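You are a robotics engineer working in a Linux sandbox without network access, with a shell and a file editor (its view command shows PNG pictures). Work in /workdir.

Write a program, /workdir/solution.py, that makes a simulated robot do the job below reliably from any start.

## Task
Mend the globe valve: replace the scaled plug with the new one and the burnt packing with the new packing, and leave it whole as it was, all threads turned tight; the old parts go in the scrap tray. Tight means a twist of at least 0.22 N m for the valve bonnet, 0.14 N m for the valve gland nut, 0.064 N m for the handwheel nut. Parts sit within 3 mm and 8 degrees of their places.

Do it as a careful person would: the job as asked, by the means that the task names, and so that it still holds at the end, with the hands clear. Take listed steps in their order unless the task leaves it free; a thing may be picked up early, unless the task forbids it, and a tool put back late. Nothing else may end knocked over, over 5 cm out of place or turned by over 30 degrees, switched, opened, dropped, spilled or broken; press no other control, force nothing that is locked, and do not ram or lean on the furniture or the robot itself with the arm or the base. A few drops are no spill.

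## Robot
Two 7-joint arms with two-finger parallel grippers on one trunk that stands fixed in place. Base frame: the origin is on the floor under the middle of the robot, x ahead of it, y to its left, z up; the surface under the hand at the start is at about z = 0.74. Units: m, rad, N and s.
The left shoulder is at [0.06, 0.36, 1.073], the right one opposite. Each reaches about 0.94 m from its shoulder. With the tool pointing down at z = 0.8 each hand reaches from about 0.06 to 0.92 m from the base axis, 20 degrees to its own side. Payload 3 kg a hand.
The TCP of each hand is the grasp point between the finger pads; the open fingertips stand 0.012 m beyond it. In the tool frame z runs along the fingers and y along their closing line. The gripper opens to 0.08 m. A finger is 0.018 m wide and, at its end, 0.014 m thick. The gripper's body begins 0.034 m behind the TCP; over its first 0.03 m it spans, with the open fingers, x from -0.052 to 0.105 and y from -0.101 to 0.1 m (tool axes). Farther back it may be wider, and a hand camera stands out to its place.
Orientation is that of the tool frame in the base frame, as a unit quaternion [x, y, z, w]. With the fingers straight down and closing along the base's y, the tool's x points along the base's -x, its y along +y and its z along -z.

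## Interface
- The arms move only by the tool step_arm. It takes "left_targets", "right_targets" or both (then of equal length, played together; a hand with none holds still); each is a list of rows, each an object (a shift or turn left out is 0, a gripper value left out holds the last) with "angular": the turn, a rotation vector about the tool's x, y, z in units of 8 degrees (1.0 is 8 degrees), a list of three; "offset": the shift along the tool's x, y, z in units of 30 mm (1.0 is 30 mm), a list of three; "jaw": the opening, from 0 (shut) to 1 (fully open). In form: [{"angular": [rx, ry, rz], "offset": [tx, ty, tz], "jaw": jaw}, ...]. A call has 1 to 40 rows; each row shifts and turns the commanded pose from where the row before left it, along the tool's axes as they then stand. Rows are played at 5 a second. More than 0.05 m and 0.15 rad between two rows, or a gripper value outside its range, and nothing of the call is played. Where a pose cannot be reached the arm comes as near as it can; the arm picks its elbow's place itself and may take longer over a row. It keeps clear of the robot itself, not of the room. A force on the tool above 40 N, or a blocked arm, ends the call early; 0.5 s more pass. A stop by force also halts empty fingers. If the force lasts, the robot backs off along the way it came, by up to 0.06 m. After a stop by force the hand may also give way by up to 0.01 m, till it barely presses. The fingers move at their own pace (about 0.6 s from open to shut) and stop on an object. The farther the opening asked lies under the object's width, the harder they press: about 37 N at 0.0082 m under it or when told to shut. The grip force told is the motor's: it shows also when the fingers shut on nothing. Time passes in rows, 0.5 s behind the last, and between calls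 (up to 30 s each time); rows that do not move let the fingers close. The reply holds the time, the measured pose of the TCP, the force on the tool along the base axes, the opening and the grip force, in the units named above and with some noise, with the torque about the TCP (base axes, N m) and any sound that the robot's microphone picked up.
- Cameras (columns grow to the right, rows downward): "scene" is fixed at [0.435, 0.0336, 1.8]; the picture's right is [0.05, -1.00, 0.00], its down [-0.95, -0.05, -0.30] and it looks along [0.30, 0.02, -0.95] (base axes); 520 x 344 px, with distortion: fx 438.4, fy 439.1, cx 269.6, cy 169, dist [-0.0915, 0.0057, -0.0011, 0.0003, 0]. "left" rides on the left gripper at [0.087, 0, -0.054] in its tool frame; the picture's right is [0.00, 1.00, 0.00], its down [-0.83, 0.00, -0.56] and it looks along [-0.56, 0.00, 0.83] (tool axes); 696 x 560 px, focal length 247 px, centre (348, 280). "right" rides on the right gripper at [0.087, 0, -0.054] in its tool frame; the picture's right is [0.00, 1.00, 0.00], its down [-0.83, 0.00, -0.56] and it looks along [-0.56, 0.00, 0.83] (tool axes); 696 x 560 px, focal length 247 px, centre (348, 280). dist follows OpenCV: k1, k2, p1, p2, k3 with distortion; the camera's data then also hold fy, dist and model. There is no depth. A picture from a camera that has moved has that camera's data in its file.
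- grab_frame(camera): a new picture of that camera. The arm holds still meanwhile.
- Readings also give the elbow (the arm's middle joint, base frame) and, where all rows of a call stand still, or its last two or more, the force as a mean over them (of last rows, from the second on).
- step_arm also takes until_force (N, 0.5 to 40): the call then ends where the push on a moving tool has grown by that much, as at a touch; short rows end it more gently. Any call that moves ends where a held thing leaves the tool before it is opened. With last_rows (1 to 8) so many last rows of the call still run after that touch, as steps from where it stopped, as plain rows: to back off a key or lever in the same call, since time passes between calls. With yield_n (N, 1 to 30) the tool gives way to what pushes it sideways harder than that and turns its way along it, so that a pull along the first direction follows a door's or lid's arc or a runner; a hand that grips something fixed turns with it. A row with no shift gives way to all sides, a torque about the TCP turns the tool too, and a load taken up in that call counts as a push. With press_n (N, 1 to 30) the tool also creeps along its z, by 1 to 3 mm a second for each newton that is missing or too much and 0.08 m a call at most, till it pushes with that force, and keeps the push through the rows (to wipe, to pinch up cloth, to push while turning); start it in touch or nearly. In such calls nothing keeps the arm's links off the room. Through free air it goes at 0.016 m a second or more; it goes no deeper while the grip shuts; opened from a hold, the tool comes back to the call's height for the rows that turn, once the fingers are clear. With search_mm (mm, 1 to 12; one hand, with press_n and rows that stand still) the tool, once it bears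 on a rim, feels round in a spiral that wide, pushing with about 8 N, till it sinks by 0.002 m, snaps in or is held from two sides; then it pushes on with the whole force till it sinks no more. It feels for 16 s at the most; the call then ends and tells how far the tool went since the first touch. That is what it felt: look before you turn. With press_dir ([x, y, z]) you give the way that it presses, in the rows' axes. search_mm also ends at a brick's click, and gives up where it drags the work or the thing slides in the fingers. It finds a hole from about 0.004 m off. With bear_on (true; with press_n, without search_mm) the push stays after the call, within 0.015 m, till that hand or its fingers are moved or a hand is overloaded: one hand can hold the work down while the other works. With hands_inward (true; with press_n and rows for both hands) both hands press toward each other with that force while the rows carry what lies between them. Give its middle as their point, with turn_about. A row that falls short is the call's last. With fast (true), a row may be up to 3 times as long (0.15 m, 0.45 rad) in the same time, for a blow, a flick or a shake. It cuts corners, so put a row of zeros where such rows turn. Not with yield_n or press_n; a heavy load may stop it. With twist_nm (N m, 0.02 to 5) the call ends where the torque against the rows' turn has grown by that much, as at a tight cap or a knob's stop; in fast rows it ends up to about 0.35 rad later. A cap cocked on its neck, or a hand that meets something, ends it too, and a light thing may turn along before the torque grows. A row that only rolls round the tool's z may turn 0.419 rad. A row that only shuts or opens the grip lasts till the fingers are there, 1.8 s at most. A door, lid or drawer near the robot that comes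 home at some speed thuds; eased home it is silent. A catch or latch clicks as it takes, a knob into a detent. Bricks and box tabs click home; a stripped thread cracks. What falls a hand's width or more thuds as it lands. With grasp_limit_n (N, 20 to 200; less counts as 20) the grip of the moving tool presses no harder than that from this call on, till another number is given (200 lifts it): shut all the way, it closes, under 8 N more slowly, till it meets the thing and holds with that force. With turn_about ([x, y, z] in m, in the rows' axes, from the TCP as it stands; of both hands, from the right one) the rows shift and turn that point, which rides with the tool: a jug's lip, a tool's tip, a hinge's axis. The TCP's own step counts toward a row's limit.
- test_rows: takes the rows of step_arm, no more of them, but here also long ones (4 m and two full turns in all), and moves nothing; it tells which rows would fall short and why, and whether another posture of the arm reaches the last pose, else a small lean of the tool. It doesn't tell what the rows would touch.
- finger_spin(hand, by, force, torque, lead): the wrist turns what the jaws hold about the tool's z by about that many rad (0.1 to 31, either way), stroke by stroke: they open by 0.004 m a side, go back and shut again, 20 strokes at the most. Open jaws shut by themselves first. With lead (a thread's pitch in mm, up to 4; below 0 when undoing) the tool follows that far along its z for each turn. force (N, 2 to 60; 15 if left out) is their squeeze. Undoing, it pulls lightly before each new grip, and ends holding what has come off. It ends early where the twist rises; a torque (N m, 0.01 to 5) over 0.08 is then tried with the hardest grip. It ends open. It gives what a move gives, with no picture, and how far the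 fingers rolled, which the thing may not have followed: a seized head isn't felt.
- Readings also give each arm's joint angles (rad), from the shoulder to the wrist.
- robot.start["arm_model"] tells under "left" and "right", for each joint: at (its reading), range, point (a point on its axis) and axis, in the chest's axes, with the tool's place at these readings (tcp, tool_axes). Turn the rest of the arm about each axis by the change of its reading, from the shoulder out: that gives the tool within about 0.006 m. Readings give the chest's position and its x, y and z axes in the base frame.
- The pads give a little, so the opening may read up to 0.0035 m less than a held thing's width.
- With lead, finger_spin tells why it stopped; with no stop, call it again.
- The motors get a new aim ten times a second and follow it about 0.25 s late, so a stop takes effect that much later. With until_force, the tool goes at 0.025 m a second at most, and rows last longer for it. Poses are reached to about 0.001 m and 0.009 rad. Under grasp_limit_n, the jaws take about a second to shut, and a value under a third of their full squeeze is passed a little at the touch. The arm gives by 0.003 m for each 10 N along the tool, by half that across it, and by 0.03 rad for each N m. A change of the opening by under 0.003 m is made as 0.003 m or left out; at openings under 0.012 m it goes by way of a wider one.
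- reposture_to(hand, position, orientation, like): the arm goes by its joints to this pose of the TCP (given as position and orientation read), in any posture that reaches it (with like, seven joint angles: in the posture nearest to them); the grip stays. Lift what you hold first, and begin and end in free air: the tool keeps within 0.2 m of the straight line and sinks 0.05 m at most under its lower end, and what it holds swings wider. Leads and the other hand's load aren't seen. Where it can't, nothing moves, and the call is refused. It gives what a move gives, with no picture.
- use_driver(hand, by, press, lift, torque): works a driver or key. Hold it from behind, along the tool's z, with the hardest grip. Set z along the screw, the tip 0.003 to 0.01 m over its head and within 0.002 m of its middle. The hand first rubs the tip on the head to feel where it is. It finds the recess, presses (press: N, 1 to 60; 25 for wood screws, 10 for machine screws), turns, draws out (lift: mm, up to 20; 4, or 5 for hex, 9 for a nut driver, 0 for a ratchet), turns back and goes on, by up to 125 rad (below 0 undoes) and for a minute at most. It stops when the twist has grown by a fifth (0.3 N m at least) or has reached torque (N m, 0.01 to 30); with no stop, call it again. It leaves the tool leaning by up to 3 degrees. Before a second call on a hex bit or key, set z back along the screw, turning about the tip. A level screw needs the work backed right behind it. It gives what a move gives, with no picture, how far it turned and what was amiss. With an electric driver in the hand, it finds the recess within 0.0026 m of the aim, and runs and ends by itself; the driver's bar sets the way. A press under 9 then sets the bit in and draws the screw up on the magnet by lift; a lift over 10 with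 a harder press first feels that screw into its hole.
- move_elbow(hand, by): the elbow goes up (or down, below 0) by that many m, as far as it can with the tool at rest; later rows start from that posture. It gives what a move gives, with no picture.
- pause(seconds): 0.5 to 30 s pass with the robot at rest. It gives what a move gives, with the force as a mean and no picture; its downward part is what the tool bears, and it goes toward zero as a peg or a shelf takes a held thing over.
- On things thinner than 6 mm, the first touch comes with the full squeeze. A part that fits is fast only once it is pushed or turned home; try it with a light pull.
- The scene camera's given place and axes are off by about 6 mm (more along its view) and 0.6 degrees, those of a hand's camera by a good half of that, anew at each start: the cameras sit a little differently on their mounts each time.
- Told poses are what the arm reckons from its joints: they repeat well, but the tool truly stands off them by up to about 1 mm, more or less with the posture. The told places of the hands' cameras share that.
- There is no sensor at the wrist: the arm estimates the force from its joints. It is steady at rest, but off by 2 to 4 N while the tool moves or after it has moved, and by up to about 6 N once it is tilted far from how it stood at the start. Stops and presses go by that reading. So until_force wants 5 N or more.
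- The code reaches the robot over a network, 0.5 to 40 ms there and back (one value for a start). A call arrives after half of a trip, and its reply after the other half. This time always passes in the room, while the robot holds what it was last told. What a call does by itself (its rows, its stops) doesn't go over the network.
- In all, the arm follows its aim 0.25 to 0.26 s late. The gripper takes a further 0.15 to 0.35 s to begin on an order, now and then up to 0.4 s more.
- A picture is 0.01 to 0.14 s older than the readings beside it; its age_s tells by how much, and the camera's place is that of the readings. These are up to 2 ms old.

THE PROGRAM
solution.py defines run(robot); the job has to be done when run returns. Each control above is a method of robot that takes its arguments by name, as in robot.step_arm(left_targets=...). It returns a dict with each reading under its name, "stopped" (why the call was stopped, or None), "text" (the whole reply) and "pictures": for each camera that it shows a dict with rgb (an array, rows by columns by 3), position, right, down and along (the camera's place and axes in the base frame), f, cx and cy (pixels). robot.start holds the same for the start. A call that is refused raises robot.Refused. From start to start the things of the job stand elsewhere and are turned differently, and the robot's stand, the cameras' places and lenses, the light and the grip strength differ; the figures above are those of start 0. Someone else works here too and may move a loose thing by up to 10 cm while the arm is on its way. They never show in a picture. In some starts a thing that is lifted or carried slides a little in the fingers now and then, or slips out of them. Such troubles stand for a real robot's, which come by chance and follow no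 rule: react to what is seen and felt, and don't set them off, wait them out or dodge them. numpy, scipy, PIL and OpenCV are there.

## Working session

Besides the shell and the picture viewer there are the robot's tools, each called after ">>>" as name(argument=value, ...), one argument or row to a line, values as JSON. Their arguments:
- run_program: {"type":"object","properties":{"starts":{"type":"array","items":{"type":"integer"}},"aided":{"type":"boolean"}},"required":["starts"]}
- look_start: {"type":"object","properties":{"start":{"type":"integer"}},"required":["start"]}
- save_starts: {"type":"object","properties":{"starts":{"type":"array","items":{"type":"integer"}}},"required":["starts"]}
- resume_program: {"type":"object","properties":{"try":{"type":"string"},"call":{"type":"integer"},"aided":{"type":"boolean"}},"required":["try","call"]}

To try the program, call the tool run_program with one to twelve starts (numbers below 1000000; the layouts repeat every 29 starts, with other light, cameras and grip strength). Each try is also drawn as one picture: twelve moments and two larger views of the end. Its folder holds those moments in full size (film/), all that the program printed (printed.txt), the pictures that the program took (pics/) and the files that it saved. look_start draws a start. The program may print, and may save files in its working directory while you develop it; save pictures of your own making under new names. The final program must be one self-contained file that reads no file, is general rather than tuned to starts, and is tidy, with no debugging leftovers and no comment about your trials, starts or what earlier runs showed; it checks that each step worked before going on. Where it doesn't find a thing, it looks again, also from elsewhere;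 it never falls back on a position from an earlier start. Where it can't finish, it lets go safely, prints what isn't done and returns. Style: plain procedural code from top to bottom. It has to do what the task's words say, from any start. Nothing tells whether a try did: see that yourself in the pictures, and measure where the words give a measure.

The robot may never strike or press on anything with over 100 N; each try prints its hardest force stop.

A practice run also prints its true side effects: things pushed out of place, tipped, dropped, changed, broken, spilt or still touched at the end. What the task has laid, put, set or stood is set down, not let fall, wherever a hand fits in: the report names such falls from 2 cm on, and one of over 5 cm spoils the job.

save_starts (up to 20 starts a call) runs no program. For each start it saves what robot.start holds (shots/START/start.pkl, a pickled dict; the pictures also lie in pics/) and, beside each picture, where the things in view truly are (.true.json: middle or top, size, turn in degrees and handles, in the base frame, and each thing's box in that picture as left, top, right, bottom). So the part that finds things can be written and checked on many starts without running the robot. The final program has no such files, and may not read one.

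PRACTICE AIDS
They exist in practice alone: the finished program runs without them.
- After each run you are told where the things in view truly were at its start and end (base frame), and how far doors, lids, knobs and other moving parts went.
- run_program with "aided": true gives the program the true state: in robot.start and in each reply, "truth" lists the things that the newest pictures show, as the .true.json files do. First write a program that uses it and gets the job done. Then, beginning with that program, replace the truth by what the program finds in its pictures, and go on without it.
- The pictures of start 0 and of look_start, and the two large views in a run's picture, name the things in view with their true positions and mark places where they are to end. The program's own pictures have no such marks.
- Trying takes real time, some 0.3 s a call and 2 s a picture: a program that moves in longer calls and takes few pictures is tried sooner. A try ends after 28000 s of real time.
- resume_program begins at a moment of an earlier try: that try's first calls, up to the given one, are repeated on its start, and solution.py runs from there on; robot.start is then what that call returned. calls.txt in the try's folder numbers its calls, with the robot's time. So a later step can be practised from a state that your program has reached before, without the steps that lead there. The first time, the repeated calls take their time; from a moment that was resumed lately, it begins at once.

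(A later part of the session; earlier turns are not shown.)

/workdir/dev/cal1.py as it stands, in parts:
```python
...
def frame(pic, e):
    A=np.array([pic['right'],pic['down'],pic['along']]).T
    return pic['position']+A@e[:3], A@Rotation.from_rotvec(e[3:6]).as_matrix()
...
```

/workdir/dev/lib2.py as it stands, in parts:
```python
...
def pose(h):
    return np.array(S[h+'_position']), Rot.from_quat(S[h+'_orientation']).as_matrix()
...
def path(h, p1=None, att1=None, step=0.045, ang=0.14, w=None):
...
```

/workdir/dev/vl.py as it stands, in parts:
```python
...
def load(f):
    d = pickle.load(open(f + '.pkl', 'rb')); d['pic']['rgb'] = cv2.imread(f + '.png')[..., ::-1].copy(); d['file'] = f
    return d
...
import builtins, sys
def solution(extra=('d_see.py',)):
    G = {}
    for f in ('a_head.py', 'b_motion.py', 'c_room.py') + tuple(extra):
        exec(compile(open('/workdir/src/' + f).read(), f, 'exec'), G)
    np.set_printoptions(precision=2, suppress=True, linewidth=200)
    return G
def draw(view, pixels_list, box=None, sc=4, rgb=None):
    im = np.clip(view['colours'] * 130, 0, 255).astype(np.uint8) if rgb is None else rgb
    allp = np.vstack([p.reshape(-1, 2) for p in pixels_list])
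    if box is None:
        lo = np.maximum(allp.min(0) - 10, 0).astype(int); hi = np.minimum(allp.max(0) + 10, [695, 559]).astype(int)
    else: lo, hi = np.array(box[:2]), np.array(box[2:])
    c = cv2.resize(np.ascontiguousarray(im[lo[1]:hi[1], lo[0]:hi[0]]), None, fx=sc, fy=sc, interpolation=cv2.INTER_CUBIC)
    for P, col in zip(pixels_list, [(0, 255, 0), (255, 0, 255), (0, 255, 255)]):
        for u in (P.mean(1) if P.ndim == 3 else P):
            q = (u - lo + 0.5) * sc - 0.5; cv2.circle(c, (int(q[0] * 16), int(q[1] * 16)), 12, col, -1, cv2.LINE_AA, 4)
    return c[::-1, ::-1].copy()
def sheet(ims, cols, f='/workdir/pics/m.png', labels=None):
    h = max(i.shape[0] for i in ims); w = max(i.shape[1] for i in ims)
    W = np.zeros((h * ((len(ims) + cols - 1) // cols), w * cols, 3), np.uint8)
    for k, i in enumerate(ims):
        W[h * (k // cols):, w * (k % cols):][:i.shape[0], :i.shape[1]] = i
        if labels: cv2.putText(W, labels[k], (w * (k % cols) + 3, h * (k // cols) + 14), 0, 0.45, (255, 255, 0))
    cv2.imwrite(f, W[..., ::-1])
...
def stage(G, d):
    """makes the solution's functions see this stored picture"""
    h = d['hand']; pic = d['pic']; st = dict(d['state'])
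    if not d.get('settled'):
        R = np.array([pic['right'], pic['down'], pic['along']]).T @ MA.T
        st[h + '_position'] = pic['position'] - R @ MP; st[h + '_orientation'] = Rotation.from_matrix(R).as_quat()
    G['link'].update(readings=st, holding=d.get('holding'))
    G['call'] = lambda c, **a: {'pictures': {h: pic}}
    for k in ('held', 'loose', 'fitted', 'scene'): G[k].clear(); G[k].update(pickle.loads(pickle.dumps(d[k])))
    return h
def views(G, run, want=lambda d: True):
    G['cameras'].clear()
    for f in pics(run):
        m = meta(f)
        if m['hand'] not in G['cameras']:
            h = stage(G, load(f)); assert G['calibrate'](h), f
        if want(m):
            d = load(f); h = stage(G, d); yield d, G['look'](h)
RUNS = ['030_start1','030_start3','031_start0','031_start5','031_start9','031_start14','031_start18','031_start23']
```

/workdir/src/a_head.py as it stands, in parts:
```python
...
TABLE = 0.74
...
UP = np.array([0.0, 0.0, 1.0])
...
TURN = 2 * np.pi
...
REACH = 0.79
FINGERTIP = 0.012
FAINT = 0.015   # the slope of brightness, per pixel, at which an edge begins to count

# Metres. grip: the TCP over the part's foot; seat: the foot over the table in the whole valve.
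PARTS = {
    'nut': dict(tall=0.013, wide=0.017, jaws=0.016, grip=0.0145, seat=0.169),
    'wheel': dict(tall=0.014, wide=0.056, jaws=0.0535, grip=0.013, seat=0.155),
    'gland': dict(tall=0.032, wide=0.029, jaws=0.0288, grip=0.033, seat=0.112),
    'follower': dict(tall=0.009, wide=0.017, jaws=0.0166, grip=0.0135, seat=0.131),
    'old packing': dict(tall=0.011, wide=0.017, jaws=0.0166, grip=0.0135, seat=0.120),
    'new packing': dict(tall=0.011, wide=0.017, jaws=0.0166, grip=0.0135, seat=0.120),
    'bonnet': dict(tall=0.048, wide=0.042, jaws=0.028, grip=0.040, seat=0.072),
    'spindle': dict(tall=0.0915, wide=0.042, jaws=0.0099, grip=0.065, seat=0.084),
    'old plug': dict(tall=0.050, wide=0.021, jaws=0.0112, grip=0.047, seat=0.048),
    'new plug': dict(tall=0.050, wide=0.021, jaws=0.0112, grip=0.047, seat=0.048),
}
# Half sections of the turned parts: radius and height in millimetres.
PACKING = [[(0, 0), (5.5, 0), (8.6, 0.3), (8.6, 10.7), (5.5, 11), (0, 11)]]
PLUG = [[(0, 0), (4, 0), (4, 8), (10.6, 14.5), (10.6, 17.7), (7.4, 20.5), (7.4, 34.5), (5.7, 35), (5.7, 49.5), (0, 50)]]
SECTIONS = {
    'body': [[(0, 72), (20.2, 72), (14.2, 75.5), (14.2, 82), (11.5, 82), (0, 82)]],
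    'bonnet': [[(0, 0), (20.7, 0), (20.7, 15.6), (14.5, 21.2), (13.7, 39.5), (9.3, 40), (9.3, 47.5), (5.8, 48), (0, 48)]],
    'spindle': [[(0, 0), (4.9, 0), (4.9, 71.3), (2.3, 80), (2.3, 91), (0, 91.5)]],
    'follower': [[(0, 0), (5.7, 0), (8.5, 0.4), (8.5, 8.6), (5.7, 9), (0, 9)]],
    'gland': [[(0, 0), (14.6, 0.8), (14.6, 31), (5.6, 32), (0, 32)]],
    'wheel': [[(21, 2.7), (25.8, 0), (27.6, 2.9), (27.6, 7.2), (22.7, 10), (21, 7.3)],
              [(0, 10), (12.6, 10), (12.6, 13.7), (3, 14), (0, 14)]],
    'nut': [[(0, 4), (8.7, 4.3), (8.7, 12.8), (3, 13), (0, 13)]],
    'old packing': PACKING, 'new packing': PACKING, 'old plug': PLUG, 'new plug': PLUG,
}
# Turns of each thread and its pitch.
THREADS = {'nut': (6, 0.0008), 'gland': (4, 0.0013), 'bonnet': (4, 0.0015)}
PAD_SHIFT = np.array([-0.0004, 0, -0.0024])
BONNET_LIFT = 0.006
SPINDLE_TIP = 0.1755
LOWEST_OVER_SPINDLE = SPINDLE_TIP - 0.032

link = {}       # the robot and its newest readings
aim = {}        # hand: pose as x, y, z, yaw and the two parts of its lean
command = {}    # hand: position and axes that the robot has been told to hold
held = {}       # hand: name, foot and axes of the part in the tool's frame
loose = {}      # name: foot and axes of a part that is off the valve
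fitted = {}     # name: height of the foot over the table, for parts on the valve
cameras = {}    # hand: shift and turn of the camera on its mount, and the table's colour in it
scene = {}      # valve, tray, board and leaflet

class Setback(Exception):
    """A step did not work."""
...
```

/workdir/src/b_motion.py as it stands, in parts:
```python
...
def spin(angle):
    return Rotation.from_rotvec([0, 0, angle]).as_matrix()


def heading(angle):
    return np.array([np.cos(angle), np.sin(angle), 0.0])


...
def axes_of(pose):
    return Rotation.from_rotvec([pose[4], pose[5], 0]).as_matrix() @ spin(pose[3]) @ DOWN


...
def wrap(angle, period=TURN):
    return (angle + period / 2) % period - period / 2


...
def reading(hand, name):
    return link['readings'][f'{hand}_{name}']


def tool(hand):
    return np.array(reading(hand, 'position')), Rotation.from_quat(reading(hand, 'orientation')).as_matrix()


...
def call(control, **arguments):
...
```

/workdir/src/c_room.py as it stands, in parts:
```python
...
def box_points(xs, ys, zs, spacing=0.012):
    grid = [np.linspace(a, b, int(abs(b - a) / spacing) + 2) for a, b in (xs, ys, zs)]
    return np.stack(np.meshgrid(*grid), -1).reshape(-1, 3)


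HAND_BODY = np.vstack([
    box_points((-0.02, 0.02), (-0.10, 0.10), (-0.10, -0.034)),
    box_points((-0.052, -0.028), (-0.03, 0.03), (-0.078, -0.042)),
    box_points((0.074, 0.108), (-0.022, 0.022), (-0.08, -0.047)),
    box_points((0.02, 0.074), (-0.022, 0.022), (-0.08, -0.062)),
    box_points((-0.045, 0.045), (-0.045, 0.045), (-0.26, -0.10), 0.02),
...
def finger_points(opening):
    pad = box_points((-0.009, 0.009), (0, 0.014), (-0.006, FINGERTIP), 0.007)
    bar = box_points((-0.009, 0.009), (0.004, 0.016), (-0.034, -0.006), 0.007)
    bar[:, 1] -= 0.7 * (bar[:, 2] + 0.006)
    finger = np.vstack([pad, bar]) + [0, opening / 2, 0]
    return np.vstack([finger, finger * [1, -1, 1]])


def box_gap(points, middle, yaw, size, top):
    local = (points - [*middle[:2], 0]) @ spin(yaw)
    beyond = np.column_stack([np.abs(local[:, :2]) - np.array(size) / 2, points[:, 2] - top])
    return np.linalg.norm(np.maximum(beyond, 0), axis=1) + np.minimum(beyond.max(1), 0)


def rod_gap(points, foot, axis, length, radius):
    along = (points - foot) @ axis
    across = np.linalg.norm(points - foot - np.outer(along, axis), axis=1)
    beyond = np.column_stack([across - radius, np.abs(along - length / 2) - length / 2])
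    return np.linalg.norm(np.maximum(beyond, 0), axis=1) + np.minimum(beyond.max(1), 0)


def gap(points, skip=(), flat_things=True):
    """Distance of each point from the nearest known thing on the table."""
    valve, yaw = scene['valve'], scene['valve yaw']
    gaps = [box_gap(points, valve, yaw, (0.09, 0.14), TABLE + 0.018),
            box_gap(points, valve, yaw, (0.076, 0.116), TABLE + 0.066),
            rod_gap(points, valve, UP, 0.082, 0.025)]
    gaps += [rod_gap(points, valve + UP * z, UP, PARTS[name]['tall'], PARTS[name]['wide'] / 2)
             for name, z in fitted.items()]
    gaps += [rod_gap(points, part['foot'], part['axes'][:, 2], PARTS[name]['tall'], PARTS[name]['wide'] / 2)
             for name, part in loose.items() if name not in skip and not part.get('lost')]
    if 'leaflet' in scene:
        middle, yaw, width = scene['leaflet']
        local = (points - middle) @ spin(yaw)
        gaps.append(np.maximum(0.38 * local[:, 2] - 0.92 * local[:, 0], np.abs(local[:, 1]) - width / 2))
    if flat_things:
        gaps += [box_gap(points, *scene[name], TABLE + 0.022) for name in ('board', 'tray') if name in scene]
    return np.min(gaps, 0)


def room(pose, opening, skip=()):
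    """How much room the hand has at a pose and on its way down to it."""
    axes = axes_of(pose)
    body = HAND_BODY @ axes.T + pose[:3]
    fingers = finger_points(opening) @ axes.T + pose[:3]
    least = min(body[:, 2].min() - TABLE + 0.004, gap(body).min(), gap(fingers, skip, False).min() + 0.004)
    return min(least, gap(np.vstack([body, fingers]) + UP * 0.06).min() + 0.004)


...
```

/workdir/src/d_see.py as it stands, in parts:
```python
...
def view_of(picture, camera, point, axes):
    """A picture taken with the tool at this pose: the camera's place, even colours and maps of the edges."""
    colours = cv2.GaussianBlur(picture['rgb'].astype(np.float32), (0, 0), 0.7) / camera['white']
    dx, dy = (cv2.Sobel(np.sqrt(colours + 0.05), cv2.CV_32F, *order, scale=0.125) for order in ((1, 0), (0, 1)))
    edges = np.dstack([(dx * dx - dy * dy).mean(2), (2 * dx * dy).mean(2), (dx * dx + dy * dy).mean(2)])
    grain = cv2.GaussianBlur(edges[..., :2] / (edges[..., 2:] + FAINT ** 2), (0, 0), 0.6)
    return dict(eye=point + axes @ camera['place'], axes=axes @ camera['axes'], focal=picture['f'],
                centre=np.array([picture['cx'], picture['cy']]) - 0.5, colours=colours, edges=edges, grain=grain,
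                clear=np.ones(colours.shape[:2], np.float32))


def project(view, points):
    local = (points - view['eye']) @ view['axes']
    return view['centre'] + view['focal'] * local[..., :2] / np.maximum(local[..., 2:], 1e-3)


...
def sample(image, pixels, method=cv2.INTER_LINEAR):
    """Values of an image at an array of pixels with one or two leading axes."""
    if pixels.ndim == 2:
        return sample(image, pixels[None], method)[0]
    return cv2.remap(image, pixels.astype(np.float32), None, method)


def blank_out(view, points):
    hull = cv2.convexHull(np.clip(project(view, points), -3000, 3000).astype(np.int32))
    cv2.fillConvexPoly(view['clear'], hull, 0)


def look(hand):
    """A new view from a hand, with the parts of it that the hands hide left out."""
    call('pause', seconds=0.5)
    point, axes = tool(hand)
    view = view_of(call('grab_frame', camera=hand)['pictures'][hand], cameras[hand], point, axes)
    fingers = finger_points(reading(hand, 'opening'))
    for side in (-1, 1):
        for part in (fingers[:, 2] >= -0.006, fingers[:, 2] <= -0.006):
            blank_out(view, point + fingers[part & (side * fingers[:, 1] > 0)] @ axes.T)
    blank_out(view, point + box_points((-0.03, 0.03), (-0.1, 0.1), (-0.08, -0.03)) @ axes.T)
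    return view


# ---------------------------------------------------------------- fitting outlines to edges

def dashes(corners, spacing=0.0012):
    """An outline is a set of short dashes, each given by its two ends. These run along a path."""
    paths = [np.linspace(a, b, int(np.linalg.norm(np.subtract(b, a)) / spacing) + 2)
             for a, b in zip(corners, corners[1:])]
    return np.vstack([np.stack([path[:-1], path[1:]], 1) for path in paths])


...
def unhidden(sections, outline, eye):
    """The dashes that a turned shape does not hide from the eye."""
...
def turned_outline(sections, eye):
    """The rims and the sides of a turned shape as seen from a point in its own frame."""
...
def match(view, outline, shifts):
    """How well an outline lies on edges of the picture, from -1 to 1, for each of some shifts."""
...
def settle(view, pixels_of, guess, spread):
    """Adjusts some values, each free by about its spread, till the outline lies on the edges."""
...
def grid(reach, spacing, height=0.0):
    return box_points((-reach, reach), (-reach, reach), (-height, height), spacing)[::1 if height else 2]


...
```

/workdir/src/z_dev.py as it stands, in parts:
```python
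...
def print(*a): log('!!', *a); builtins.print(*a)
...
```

```bash
cd /workdir; cp -r src src_truth; python - <<'E'
import re
s=open('src/a_head.py').read()
a=s.index('# Metres. grip'); b=s.index('# Turns of each thread')
s=s[:a]+'''# Metres. grip: the TCP over the part's foot; seat: the foot over the table in the whole valve.
PARTS = {
    'nut': dict(tall=0.013, wide=0.017, jaws=0.016, grip=0.0145, seat=0.169, colour='brass'),
    'washer': dict(tall=0.004, wide=0.025, jaws=0.0245, grip=0.0125, seat=0.165, colour='blue'),
    'wheel': dict(tall=0.010, wide=0.056, jaws=0.0535, grip=0.013, seat=0.155, colour='red'),
    'gland': dict(tall=0.032, wide=0.029, jaws=0.0288, grip=0.033, seat=0.112, colour='brass'),
    'follower': dict(tall=0.009, wide=0.017, jaws=0.0166, grip=0.0135, seat=0.131, colour='steel'),
    'old packing': dict(tall=0.011, wide=0.017, jaws=0.0166, grip=0.0135, seat=0.120, colour='burnt'),
    'new packing': dict(tall=0.011, wide=0.017, jaws=0.0166, grip=0.0135, seat=0.120, colour='white'),
    'bonnet': dict(tall=0.048, wide=0.042, jaws=0.028, grip=0.040, seat=0.072, colour='copper'),
    'spindle': dict(tall=0.0915, wide=0.042, jaws=0.0099, grip=0.065, seat=0.084, colour='copper'),
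    'old plug': dict(tall=0.050, wide=0.021, jaws=0.0112, grip=0.047, seat=0.048, colour='scale'),
    'new plug': dict(tall=0.050, wide=0.021, jaws=0.0112, grip=0.047, seat=0.048, colour='brass'),
}
REVERSIBLE = ('washer', 'follower', 'old packing', 'new packing')
# Parts that come along with another, and how high they stand on it.
RIDERS = {'wheel': ('washer', 0.010), 'spindle': ('bonnet', 0.0)}
# Half sections of the turned parts: radius and height in millimetres.
PACKING = [(0, 0), (5.5, 0), (8.6, 0.3), (8.6, 10.7), (5.5, 11), (0, 11)]
PLUG = [(0, 0), (4, 0), (4, 8), (10.6, 14.5), (10.6, 17.7), (7.4, 20.5), (7.4, 34.5), (5.7, 35), (5.7, 49.5), (0, 50)]
SECTIONS = {
    'body': [(0, 72), (20.2, 72), (14.2, 75.5), (14.2, 82), (11.5, 82), (0, 82)],
    'bonnet': [(0, 0), (20.7, 0), (20.7, 15.6), (14.5, 21.2), (13.7, 39.5), (9.3, 40), (9.3, 47.5), (5.8, 48), (0, 48)],
    'spindle': [(0, 0), (4.9, 0), (4.9, 71.3), (2.3, 80), (2.3, 91), (0, 91.5)],
    'follower': [(0, 0), (5.7, 0), (8.5, 0.4), (8.5, 8.6), (5.7, 9), (0, 9)],
    'gland': [(0, 0), (14.6, 0.8), (14.6, 31), (5.6, 32), (0, 32)],
    'wheel': [(21, 2.7), (25.8, 0), (27.6, 2.9), (27.6, 7.2), (22.7, 10), (21, 7.3)],
    'washer': [(0, 0), (12.6, 0), (12.6, 3.7), (3, 4), (0, 4)],
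    'nut': [(0, 0), (0, 4), (8.7, 4.3), (8.7, 12.8), (3, 13), (0, 13)],
    'old packing': PACKING, 'new packing': PACKING, 'old plug': PLUG, 'new plug': PLUG,
}
# Logarithms of brightness, red over green and green over blue, all against the table; then their spreads.
COLOURS = {
    'table': ((-0.1, 0, 0), (0.35, 0.06, 0.08)),
    'yellow': ((0.1, 0.23, 1.09), (0.6, 0.12, 0.3)),
    'brass': ((-0.2, 0.24, 0.68), (0.7, 0.1, 0.22)),
    'copper': ((-0.6, 0.41, 0.52), (0.6, 0.12, 0.2)),
    'red': ((-0.8, 0.96, 0.07), (0.7, 0.3, 0.2)),
    'blue': ((-0.5, -0.42, -0.34), (0.6, 0.2, 0.2)),
    'burnt': ((-1.2, 0.12, 0.14), (0.45, 0.12, 0.17)),
    'scale': ((-0.7, 0.0, 0.2), (0.5, 0.08, 0.12)),
    'white': ((0.5, 0.03, 0.06), (0.28, 0.06, 0.09)),
    'steel': ((-0.1, 0.01, 0.02), (0.45, 0.06, 0.1)),
}
'''+s[b:]
s=s.replace("PAD_SHIFT =","""FLOORS = {'table': TABLE, 'tray': TABLE + 0.004, 'board': TABLE + 0.009}
TRAY_SIZE = np.array([0.12, 0.10])
LEAFLET_WIDTH = 0.42
PAD_SHIFT =""")
s=s.replace("scene = {}      # valve, tray, board and leaflet","scene = {}      # valve, tray, leaflet and the map of the bare table")
s=s.replace("loose = {}      # name: foot and axes of a part that is off the valve","loose = {}      # name: foot, axes and floor of a part that is off the valve\nlost = {}       # name: where a part that has to be looked for was last")
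open('src/a_head.py','w').write(s)

s=open('src/d_see.py').read()
s=s.replace("""    return dict(eye=""","""    logs = np.log(colours + 0.02)
    hues = np.dstack([logs.mean(2), logs[..., 0] - logs[..., 1], logs[..., 1] - logs[..., 2]])
    return dict(eye=""")
s=s.replace("colours=colours, edges=edges","hues=hues, edges=edges")
s=s.replace("the camera's place, even colours and maps of the edges.","the camera's place and maps of the colours and edges.")
a=s.index('def look(hand)'); b=s.index('# ---------------------------------------------------------------- fitting')
s=s[:a]+'''def look(hand):
    """A new view from a hand, with the parts of it that the hands hide left out."""
    call('pause', seconds=0.5)
    view = view_of(call('grab_frame', camera=hand)['pictures'][hand], cameras[hand], *tool(hand))
    for which in {hand, link['holding'] or hand}:
        (point, axes), fingers = tool(which), finger_points(reading(which, 'opening'))
        for side in (-1, 1):
            for piece in (fingers[:, 2] >= -0.006, fingers[:, 2] <= -0.006):
                blank_out(view, point + fingers[piece & (side * fingers[:, 1] > 0)] @ axes.T)
        blank_out(view, point + box_points((-0.03, 0.03), (-0.1, 0.1), (-0.08, -0.03)) @ axes.T)
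    return view


def likeness(hues, colour):
    """How near some hues come to a colour, from 0 to 1."""
    mean, spread = np.float32(COLOURS[colour])
    return np.exp(-0.5 * (((hues - mean) / spread) ** 2).sum(-1))


'''+s[b:]
open('src/d_see.py','w').write(s)

s=open('src/c_room.py').read()
a=s.index('def gap(');b=s.index('def room(')
s=s[:a]+'''def clutter_gap(points):
    """Distance from the flat things on the table, such as the board and the tray."""
    corner, distances = scene['bare']
    across = sample(distances, (points - corner)[:, 1::-1] / MAP_CELL)
    return np.hypot(across, np.maximum(points[:, 2] - TABLE - 0.022, 0))


def gap(points, skip=None):
    """Distance of each point from the valve, the leaflet and the loose parts."""
    valve, yaw = scene['valve'], scene['valve yaw']
    gaps = [box_gap(points, valve, yaw, (0.09, 0.14), TABLE + 0.018),
            box_gap(points, valve, yaw, (0.076, 0.116), TABLE + 0.066),
            rod_gap(points, valve, UP, 0.082, 0.025)]
    gaps += [rod_gap(points, valve + UP * z, UP, PARTS[name]['tall'], PARTS[name]['wide'] / 2)
             for name, z in fitted.items()]
    gaps += [rod_gap(points, part['foot'], part['axes'][:, 2], PARTS[name]['tall'], PARTS[name]['wide'] / 2)
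             for name, part in loose.items() if name != skip]
    if 'leaflet' in scene:
        middle, yaw = scene['leaflet']
        local = (points - middle) @ spin(yaw)
        gaps.append(np.maximum(0.38 * local[:, 2] - 0.92 * local[:, 0], np.abs(local[:, 1]) - LEAFLET_WIDTH / 2))
    return np.min(gaps, 0)


def room(pose, opening, skip=None):
    """How much room the hand has at a pose and on its way down to it."""
    axes = axes_of(pose)
    body = HAND_BODY @ axes.T + pose[:3]
    fingers = finger_points(opening) @ axes.T + pose[:3]
    return min(body[:, 2].min() - TABLE + 0.004, gap(body).min(), clutter_gap(body).min(),
               gap(fingers, skip).min() + 0.004, gap(np.vstack([body, fingers]) + UP * 0.06, skip).min() + 0.004)


def free_spot(hands, margin=0.06):
    """A bare place in front of the valve that these hands reach."""
    valve = scene['valve']
    spots = box_points((-0.29, -0.13), (-0.3, 0.3), (0, 0), 0.01)[::2] + valve
    space = np.minimum(gap(spots), clutter_gap(spots))
    cost = np.linalg.norm(spots - valve, axis=1) + 10 * np.maximum(margin - space, 0)
    for hand in hands:
        away = np.linalg.norm(spots[:, :2] - link['shoulder'][hand][:2], axis=1)
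        cost += 0.3 * np.abs(away - 0.5) + 20 * np.maximum(away - 0.72, 0) + 20 * np.maximum(0.36 - away, 0)
    return spots[np.argmin(cost)]
'''
open('src/c_room.py','w').write(s)
s=open('src/a_head.py').read()
s=s.replace("FINGERTIP = 0.012\n","FINGERTIP = 0.012\nMAP_CELL = 0.002\n")
open('src/a_head.py','w').write(s)
E
cat > src/d_find.py <<'E'


# ---------------------------------------------------------------- finding things

def sections_of(heights):
    """The half sections of some parts that stand on one axis at these heights, in metres."""
    return [np.array(SECTIONS[name]) / 1000 + [0, z] for name, z in heights.items()]


def shape(name):
    return sections_of(dict([(name, 0.0), RIDERS.get(name, (name, 0.0))]))


def underside(name, axis):
    """How far a part reaches below its foot when its axis points this way."""
    radius, z = np.vstack(shape(name)).T
    return (radius * np.hypot(axis[0], axis[1]) - z * axis[2]).max()


def middle_of(name, foot, axes):
    return foot + axes[:, 2] * PARTS[name]['tall'] / 2


def level_map(middle, reach):
    """A square of points, level with and round a point, as rows along x and columns along y."""
    steps = np.arange(-reach, reach, MAP_CELL)
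    return middle + np.dstack(np.meshgrid(steps, steps, [0.0], indexing='ij'))


def candidates(views, colour, middle, reach, size):
    """Places level with a point where the views agree on a patch of a colour, the likeliest first."""
    points, total, weight = level_map(middle, reach), 0, 0
    for view in views:
        pixels = project(view, points)
        seen = sample(view['clear'], pixels) * (0.2 / np.linalg.norm(points - view['eye'], axis=2)) ** 2
        busy = cv2.GaussianBlur(np.linalg.norm(view['grain'], axis=2), (0, 0), 2) if size < 0.01 else 1
        total, weight = total + seen * sample(likeness(view['hues'], colour) * busy, pixels), weight + seen
    worth = cv2.GaussianBlur(total / (weight + 0.1), (0, 0), size / MAP_CELL)
    peaks = (worth == cv2.dilate(worth, np.ones((13, 13)))) & (worth > 0.01)
    return points[peaks][np.argsort(-worth[peaks])]


def scan(views, outlines, shifts):
    """The best match of an outline for each view, by the two views that show it best, and its shift."""
    scores = np.sort([match(view, outline, shifts) for view, outline in zip(views, outlines)], 0)[-2:].mean(0)
    return scores.max(), shifts[scores.argmax()]


def fit_rigid(views, outline, middle, reach, yaws):
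    """The match, place and yaw of an outline of straight edges."""
    best = (-1, middle, 0.0)
    for yaw in yaws:
        score, shift = scan(views, [outline @ spin(yaw).T + middle] * len(views), grid(reach, 0.002))
        best = max(best, (score, middle + shift, yaw), key=lambda fit: fit[0])
    return best


def rectangle(x, y, z, spacing=0.003):
    return dashes([(-x, -y, z), (x, -y, z), (x, y, z), (-x, y, z), (-x, -y, z)], spacing)


def find_tray(views, middle, reach):
    rim = rectangle(*(TRAY_SIZE / 2 - 0.001), 0.021)
    fits = [fit_rigid(views, rim, point * [1, 1, 0] + UP * TABLE, 0.03, np.radians(np.arange(0, 180, 2)))
            for point in candidates(views, 'yellow', middle + UP * 0.01, reach, 0.03)[:3]]
    score, middle, yaw = max(fits, key=lambda fit: fit[0], default=(0, None, None))
    if score > 0.3:
        scene['tray'] = middle, yaw
    return score > 0.3


def in_tray(point):
    middle, yaw = scene['tray']
    return (np.abs((point - middle) @ spin(yaw))[:2] < TRAY_SIZE / 2).all()


def find_leaflet(views):
    half = LEAFLET_WIDTH / 2
    edges = dashes([(0.06, -half, 0.15), (0, -half, 0.001), (0, half, 0.001), (0.06, half, 0.15)], 0.008)
    score, middle, yaw = fit_rigid(views, edges, scene['valve'] + [0.17, 0, 0], 0.1, np.radians(np.arange(-20, 21)))
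    if score > 0.3:
        scene['leaflet'] = middle, yaw


def map_table(views):
    """Notes for each place on the table how far it is from anything that is not bare table."""
    points = level_map(scene['valve'], 0.6)
    bare = np.max([sample(likeness(view['hues'], 'table') * view['clear'], project(view, points))
                   for view in views], 0)
    bare = cv2.medianBlur((bare > 0.25).astype(np.uint8), 11)
    scene['bare'] = points[0, 0], MAP_CELL * cv2.distanceTransform(bare, cv2.DIST_L2, 5)


def valve_outline(view, foot):
    return turned_outline(sections_of({'body': 0.0, **fitted}), view['eye'] - foot)


def find_valve(views, middle, reach):
    """Looks for the valve, built up as far as it now is, within a reach of a point."""
    fits = [(0, middle)]
    for point in candidates(views, 'copper', middle + UP * 0.06, reach, 0.015)[:3]:
        foot = point - UP * 0.06
        score, shift = scan(views, [valve_outline(view, foot)[::2] + foot for view in views], grid(0.04, 0.0012))
        fits.append((score, foot + shift))
    score, foot = max(fits, key=lambda fit: fit[0])
    if score > 0.3:
        scene['valve'] = foot
        scene['valve yaw'] = valve_yaw(views)
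    return score > 0.3


def valve_yaw(views):
    clamps = np.vstack([rectangle(0.026, 0.006, 0.06) + [0, y, 0] for y in (-0.046, 0.046)])
    outline = np.vstack([clamps, rectangle(0.045, 0.07, 0.015)])
    return fit_rigid(views, outline, scene['valve'], 0.001, np.radians(np.arange(-90, 90)))[2]


def see_valve(hand):
    """Finds the valve's axis afresh and returns the view."""
    view, foot = look(hand), scene['valve']
    outline = valve_outline(view, foot) + foot
    score, shift = scan([view], [outline], grid(0.008, 0.0007))
    if score < 0.3:
        if not find_valve([view], foot, 0.16):
            scene['valve seen'] = False
        raise Setback('the valve is not where it was')
    shift = settle(view, lambda trial: project(view, outline + trial), shift, np.array([0.003, 0.003, 0.0001]))
    scene['valve'] = foot + shift * [1, 1, 0]
    return view


def tint(view, name, outline, foot, axis):
    """How well the picture just inside an outline has a part's colour, from 0 to 1."""
    points = outline.mean(1) - foot
    points = foot + 0.85 * points + 0.15 * np.outer(points @ axis, axis)
    return min(likeness(sample(view['hues'], project(view, points)), PARTS[name]['colour']).mean() / 0.25, 1)


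def height_on_valve(view, name):
    """The height at which the view shows a part on the valve, or None."""
    valve, fits = scene['valve'], [(0.3, None)]
    others = sections_of({other: z for other, z in {'body': 0.0, **fitted}.items() if other != name})
    for z in np.arange(PARTS[name]['seat'] - 0.003, min(PARTS[name]['seat'] + 0.05, SPINDLE_TIP + 0.004), 0.0007):
        outline = turned_outline(sections_of({name: z}), view['eye'] - valve)
        outline = unhidden(others, outline, view['eye'] - valve) + valve
        if len(outline):
            fits.append((scan([view], [outline], grid(0.0005, 0.0005))[0] * tint(view, name, outline, valve, UP), z))
    return max(fits, key=lambda fit: fit[0])[1]


def resting(name, point, tilt, toward):
    """Foot and axes of a part that rests over a point of a floor, with its axis tilted toward a heading."""
    axes = spin(toward) @ Rotation.from_rotvec([0, tilt, 0]).as_matrix()
    return point - axes[:, 2] * [1, 1, 0] * PARTS[name]['tall'] / 2 + UP * underside(name, axes[:, 2]), axes


def part_outline(view, name, foot, axes):
    """The outline of a loose part in its own frame."""
    return turned_outline(shape(name), (view['eye'] - foot) @ axes)


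def stances(name):
    """The tilts and headings in which a part may come to rest."""
    headings = np.arange(0, np.pi if name in REVERSIBLE else TURN, np.pi / 12)
    tilts = np.radians([80, 98] if 'plug' in name else [] if name in ('wheel', 'washer') else [90])
    flipped = [(np.pi, 0.0)] if name in ('wheel', 'gland') else []
    return [(0.0, 0.0)] + flipped + [(tilt, toward) for tilt in tilts for toward in headings]


def fit_loose(views, name, point, reach):
    """The best match of a part in any stance round a point, with the point under it, its tilt and heading."""
    point, shifts, fits = np.array([*point[:2], TABLE + 0.005]), grid(reach, 0.001), []
    shifts = np.vstack([shifts - UP * 0.0045, shifts + UP * 0.0045])
    for tilt, toward in stances(name):
        foot, axes = resting(name, point, tilt, toward)
        outlines = [part_outline(view, name, foot, axes) @ axes.T + foot for view in views]
        score, shift = scan(views, [outline[::2] for outline in outlines], shifts)
        score *= max(tint(view, name, outline + shift, foot + shift, axes[:, 2])
                     for view, outline in zip(views, outlines))
        fits.append((score - 0.03 * (tilt > 0), point + shift, tilt, toward))
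        if fits[0][0] > 0.62:
            break
    return max(fits, key=lambda fit: fit[0])


def likely_places(views, name, middle, reach, count):
    """Fits of a part at the patches of its colour, the best first."""
    level = np.array([*middle[:2], TABLE + 0.003 + min(PARTS[name]['tall'] / 2, 0.015)])
    points = candidates(views, PARTS[name]['colour'], level, reach, min(PARTS[name]['wide'] / 3, 0.009))
    fits = []
    for point in points[gap(points, name) > 0.002][:count] if len(points) else []:
        nearest = sorted(views, key=lambda view: np.linalg.norm(view['eye'] - point)
                         - sample(view['clear'], project(view, point[None]))[0])
        fits.append(fit_loose(nearest[:3], name, point, 0.012 + PARTS[name]['tall'] / 5))
    return sorted(fits, key=lambda fit: -fit[0])


def see_loose(view, name, near):
    """Finds a loose part exactly in a close view, at or about a point. False if it is not there."""
    fit = fit_loose([view], name, near, 0.014)
    if fit[0] < 0.5:
        fit = max([fit, *likely_places([view], name, near, 0.13, 4)], key=lambda fit: fit[0])
    score, point, tilt, toward = fit
    if score < 0.4:
        return False
    outline = part_outline(view, name, *resting(name, point, tilt, toward))

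    def pixels_of(values):
        foot, axes = resting(name, values[:3], *values[3:])
        return project(view, outline @ axes.T + foot)
    play = 0.15 if 0 < tilt < np.pi else 0.0001
    values = settle(view, pixels_of, [*point, tilt, toward], np.array([0.01, 0.01, 0.01, play, play]))
    floor = FLOORS['tray' if in_tray(values[:3]) else 'board' if values[2] > TABLE + 0.006 else 'table']
    values[:3] += (values[:3] - view['eye']) * (floor - values[2]) / (values[2] - view['eye'][2])
    values = settle(view, pixels_of, values, np.array([0.01, 0.01, 0.0001, play, play]))
    foot, axes = resting(name, values[:3], *values[3:])
    if name == 'wheel':
        axes = spin(spoke_yaw(view, foot + axes[:, 2] * 0.005) - values[4]) @ axes
    loose[name] = {'foot': foot, 'axes': axes, 'floor': floor}
    lost.pop(name, None)
    return True


def spoke_yaw(view, middle):
    """The yaw of the handwheel's four spokes."""
    angles = np.radians(np.arange(360))
    rays = np.column_stack([np.cos(angles), np.sin(angles), 0 * angles])
    points = middle + UP * 0.0015 + rays * np.linspace(0.016, 0.019, 4)[:, None, None]
    red = likeness(sample(view['hues'], project(view, points)), 'red').mean(0)
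    return np.angle(red @ np.exp(4j * angles)) / 4


def see_held(hand, view):
    """Finds how the held part sits in the fingers, since it may have slid or swung between the pads."""
    grip, (point, axes) = held[hand], tool(hand)
    name, pivot = grip['name'], np.array([0, 0, 0.005])
    sections = sections_of({name: 0.0, 'bonnet': -BONNET_HANG}) if name == 'spindle' else shape(name)
    outline = turned_outline(sections, ((view['eye'] - point) @ axes - grip['foot']) @ grip['axes'])

    def seat_of(values):
        turn = Rotation.from_rotvec([0, values[2], 0]).as_matrix()
        return pivot + turn @ (grip['foot'] - pivot) + [values[0], 0, values[1]], turn @ grip['axes']

    def placed(values):
        foot, inside = seat_of(values)
        return (outline @ inside.T + foot) @ axes.T + point
    slides, fits = box_points((-0.006, 0.006), (0, 0), (-0.006, 0.012), 0.0006), []
    for swing in np.radians(np.arange(-24, 25, 4)):
        scores = match(view, placed([0, 0, swing]), slides @ axes.T) - 20 * np.abs(slides[:, 0]) - 0.2 * abs(swing)
        fits.append((scores.max(), [*slides[scores.argmax(), ::2], swing]))
    score, values = max(fits, key=lambda fit: fit[0])
    if score > 0.3:
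        values = settle(view, lambda trial: project(view, placed(trial)), values, np.array([0.0005, 0.003, 0.03]))
        grip['foot'], grip['axes'] = seat_of(values)
E
python - <<'E'
s=open('/workdir/src/a_head.py').read()
s=s.replace("BONNET_LIFT = 0.006\n","BONNET_LIFT = 0.006\nBONNET_HANG = 0.013\n")
open('/workdir/src/a_head.py','w').write(s)
s=open('/workdir/dev/vl.py').read()
s=s.replace("extra=('d_see.py',)","extra=('d_see.py','d_find.py')")
s=s.replace("im = np.clip(view['colours'] * 130, 0, 255).astype(np.uint8) if rgb is None else rgb","im = view['rgb'] if rgb is None else rgb")
s=s.replace("d = load(f); h = stage(G, d); yield d, G['look'](h)","d = load(f); h = stage(G, d); v = G['look'](h); v['rgb'] = d['pic']['rgb']; yield d, v")
s=s.replace("    return h\n","    if not d.get('settled') and 'wheel' in G['fitted']: G['fitted']['washer'] = 0.165\n    return h\n")
s+='''NAMES = {'nut': 'handwheel nut', 'wheel': 'red handwheel', 'gland': 'valve gland nut', 'follower': 'gland follower', 'old packing': 'burnt packing', 'washer': 'wheel washer',
         'new packing': 'new packing', 'bonnet': 'valve bonnet', 'spindle': 'valve spindle', 'old plug': 'scaled plug', 'new plug': 'new plug'}
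'''
open('/workdir/dev/vl.py','w').write(s)
E
cat > dev/t3.py <<'E'
import sys,time; sys.path.insert(0,'/workdir/dev')
import vl, numpy as np, cv2
G=vl.solution(); globals().update({k:v for k,v in G.items() if not k.startswith('__')})
ims=[]
for run in sys.argv[1:] or vl.RUNS:
    dv=list(vl.views(G,run,lambda m:m['tag']=='survey'))[:7]; V=[v for d,v in dv]; K=dv[-1][0]['known']
    scene.clear(); loose.clear(); t=[time.time()]
    ok=find_valve(V[:2],np.array([0.65,0,0.74]),0.35); t.append(time.time())
    print(run,ok,'valve',1000*(scene['valve']-K['red handwheel']['centre'])[:2],np.degrees(scene['valve yaw']),end=' ')
    ok=find_tray(V,scene['valve'],0.5); t.append(time.time()); T=K['scrap tray']
    print('tray',ok,1000*(scene['tray'][0]-T['centre'])[:2],round(wrap(np.degrees(scene['tray'][1])-T['yaw'],180)),end=' ')
    find_leaflet(V); t.append(time.time()); T=K['globe valve leaflet']; m,y=scene['leaflet']
    print('leaf',1000*((m-T['centre'])@spin(y))[:2],round(np.degrees(y)-T['yaw']-90))
    map_table(V); t.append(time.time())
    ims.append(np.dstack([np.clip(scene['bare'][1]*3000,0,255).astype(np.uint8)[::-2,::-2]]*3))
    for n in('new plug','new packing'):
        F=likely_places(V,n,scene['valve'],0.55,5); t.append(time.time())
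        print('    ',n,[(round(float(f[0]),2),int(1000*np.linalg.norm((f[1]-K[n]['centre'])[:2])),int(np.degrees(f[2]))) for f in F])
    print('    ',np.diff(t))
vl.sheet(ims,4)
E
python dev/t3.py
```

```text
030_start1 True valve [0.76 2.21] -4.0 tray True [1.79 2.24] 0 leaf [-89.44   1.95] 0
     new plug [(0.55, 0, 0), (0.28, 520, 0), (0.26, 105, 0), (0.24, 564, 80), (0.23, 479, 98)]
     new packing [(0.45, 722, 90), (0.44, 706, 90), (0.32, 294, 90), (0.3, 322, 0), (0.24, 361, 90)]
     [ 1.45 15.4  17.38  0.16 31.61  1.85]
030_start3 True valve [ 3.93 -2.21] 1.0 tray True [ 0.89 -4.05] 0 leaf [-94.91   2.2 ] 0
     new plug [(0.55, 0, 0), (0.26, 100, 0), (0.25, 36, 0), (0.2, 562, 80), (0.2, 476, 80)]
     new packing [(0.41, 581, 90), (0.35, 609, 90), (0.3, 630, 90), (0.29, 546, 90), (0.25, 265, 90)]
     [ 1.53 18.11 17.61  0.16 29.59  1.88]Traceback (most recent call last):
  File "/workdir/dev/t3.py", line 9, in <module>
    print(run,ok,'valve',1000*(scene['valve']-K['red handwheel']['centre'])[:2],np.degrees(scene['valve yaw']),end=' ')
                               ~~~~~^^^^^^^^^
KeyError: 'valve'
```

```bash
cd /workdir; cat > dev/t4.py <<'E'
import sys,time; sys.path.insert(0,'/workdir/dev')
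import vl, numpy as np, cv2
G=vl.solution(); globals().update({k:v for k,v in G.items() if not k.startswith('__')})
ims=[]
for run,want in (('031_start0',('0032','0038')),('031_start5',None)):
    for d,v in vl.views(G,run,lambda m:m['tag'] in('survey','valve')):
        if want and d['file'][-4:] not in want: continue
        if not want and (d['tag']!='valve' or len(d['fitted']) not in (1,6) or len(ims)>=4): continue
        K=d['known']; foot=np.array([*K['globe valve body']['centre'][:2],0.74])
        clamps = np.vstack([rectangle(0.026, 0.006, 0.06) + [0, y, 0] for y in (-0.046, 0.046)])
        O=np.vstack([clamps, rectangle(0.045, 0.07, 0.015)])@spin(np.radians(K['globe valve body']['yaw']+90)).T+foot
        ims.append(vl.draw(v,[project(v,O)],sc=3 if d['tag']=='survey' else 2))
vl.sheet(ims,2)
E
python dev/t4.py
```

```text
(no output)
```

View /workdir/pics/m.png

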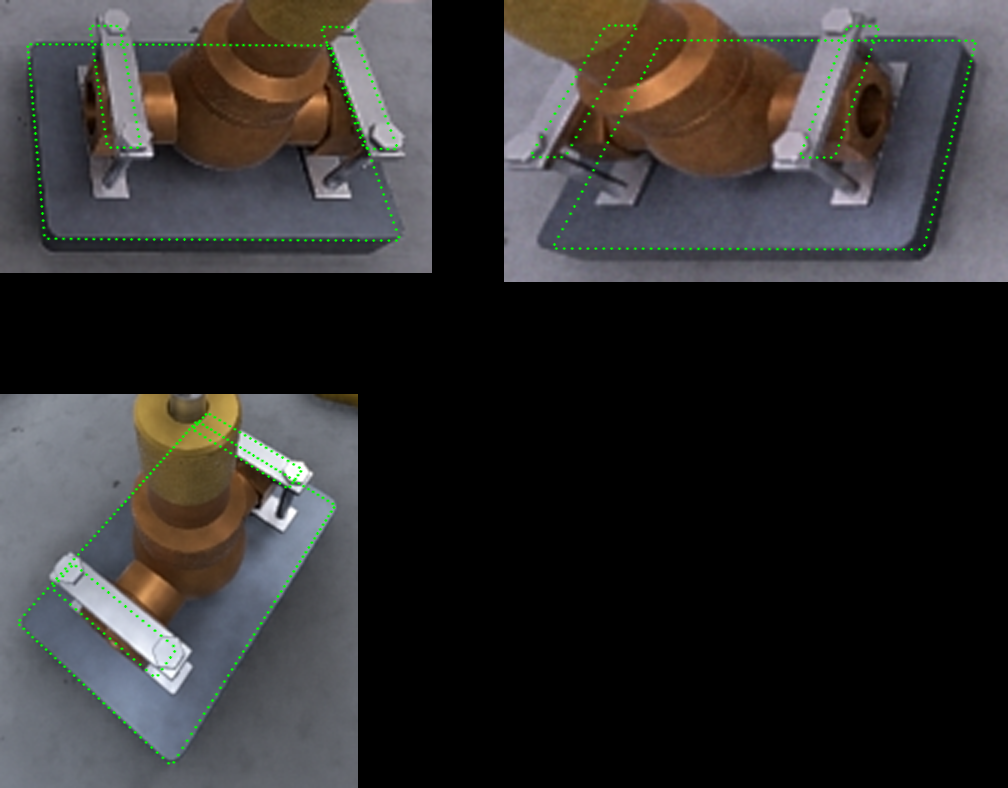

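```bash
cd /workdir; cat > dev/t4.py <<'E'
import sys,time,itertools; sys.path.insert(0,'/workdir/dev')
import vl, numpy as np, cv2
G=vl.solution(); globals().update({k:v for k,v in G.items() if not k.startswith('__')})
VV=[]
for run in ('031_start0','030_start3','031_start14'):
    for d,v in vl.views(G,run,lambda m:m['tag'] in('valve','calib')):
        K=d['known']
        if 'globe valve body' not in K or abs(v['axes'][2,2])<0.7: continue
        foot=np.array([*K['globe valve body']['centre'][:2],0.74]); y=np.radians(K['globe valve body']['yaw']+90)
        O=valve_outline(v,foot)+foot; s,sh=scan([v],[O],grid(0.004,0.0005))
        if s>0.45: VV.append(({k:v[k] for k in v if k not in('edges','hues','rgb')},foot+sh,y))
print(len(VV))
def sc(O): return np.mean([match(v,O@spin(y).T+f,np.zeros((1,3)))[0] for v,f,y in VV])
for nm,mk,rng in (('bar side',lambda a,z:np.vstack([dashes([(-.02,s*a,z),(.02,s*a,z)],.003) for s in(-1,1)]),(np.arange(.032,.056,.0005),np.arange(.054,.068,.001))),
   ('plate y',lambda a,z:np.vstack([dashes([(-.04,s*a,z),(.04,s*a,z)],.003) for s in(-1,1)]),(np.arange(.066,.075,.0005),np.arange(.008,.02,.001))),
   ('plate x',lambda a,z:np.vstack([dashes([(s*a,-.065,z),(s*a,.065,z)],.003) for s in(-1,1)]),(np.arange(.04,.05,.0005),np.arange(.008,.02,.001)))):
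    R=sorted([(round(sc(mk(a,z)),2),round(a*1000,1),round(z*1000)) for a in rng[0] for z in rng[1]],reverse=True)
    print(nm,[tuple(map(float,r)) for r in R[:14]])
E
python dev/t4.py
```

```text
39
bar side [(0.83, 38.0, 65.0), (0.82, 38.0, 64.0), (0.81, 38.0, 66.0), (0.8, 38.5, 64.0), (0.8, 37.5, 66.0), (0.79, 38.5, 63.0), (0.79, 38.0, 63.0), (0.79, 37.5, 67.0), (0.79, 37.5, 65.0), (0.78, 38.5, 65.0), (0.78, 38.0, 67.0), (0.77, 49.5, 66.0), (0.77, 49.5, 65.0), (0.77, 37.5, 64.0)]
plate y [(0.45, 69.5, 19.0), (0.45, 69.5, 18.0), (0.44, 70.0, 18.0), (0.44, 70.0, 17.0), (0.43, 70.0, 19.0), (0.43, 70.0, 16.0), (0.43, 69.5, 17.0), (0.43, 69.0, 19.0), (0.41, 70.5, 16.0), (0.41, 70.0, 15.0), (0.41, 69.5, 16.0), (0.41, 69.0, 18.0), (0.4, 70.5, 17.0), (0.4, 70.5, 15.0)]
plate x [(0.46, 44.5, 19.0), (0.46, 44.0, 19.0), (0.45, 44.0, 18.0), (0.43, 44.5, 18.0), (0.43, 44.0, 17.0), (0.42, 45.0, 19.0), (0.42, 44.0, 16.0), (0.42, 43.5, 19.0), (0.42, 43.5, 18.0), (0.42, 43.5, 17.0), (0.42, 43.5, 16.0), (0.41, 43.5, 15.0), (0.4, 44.5, 17.0), (0.4, 44.0, 15.0)]
```

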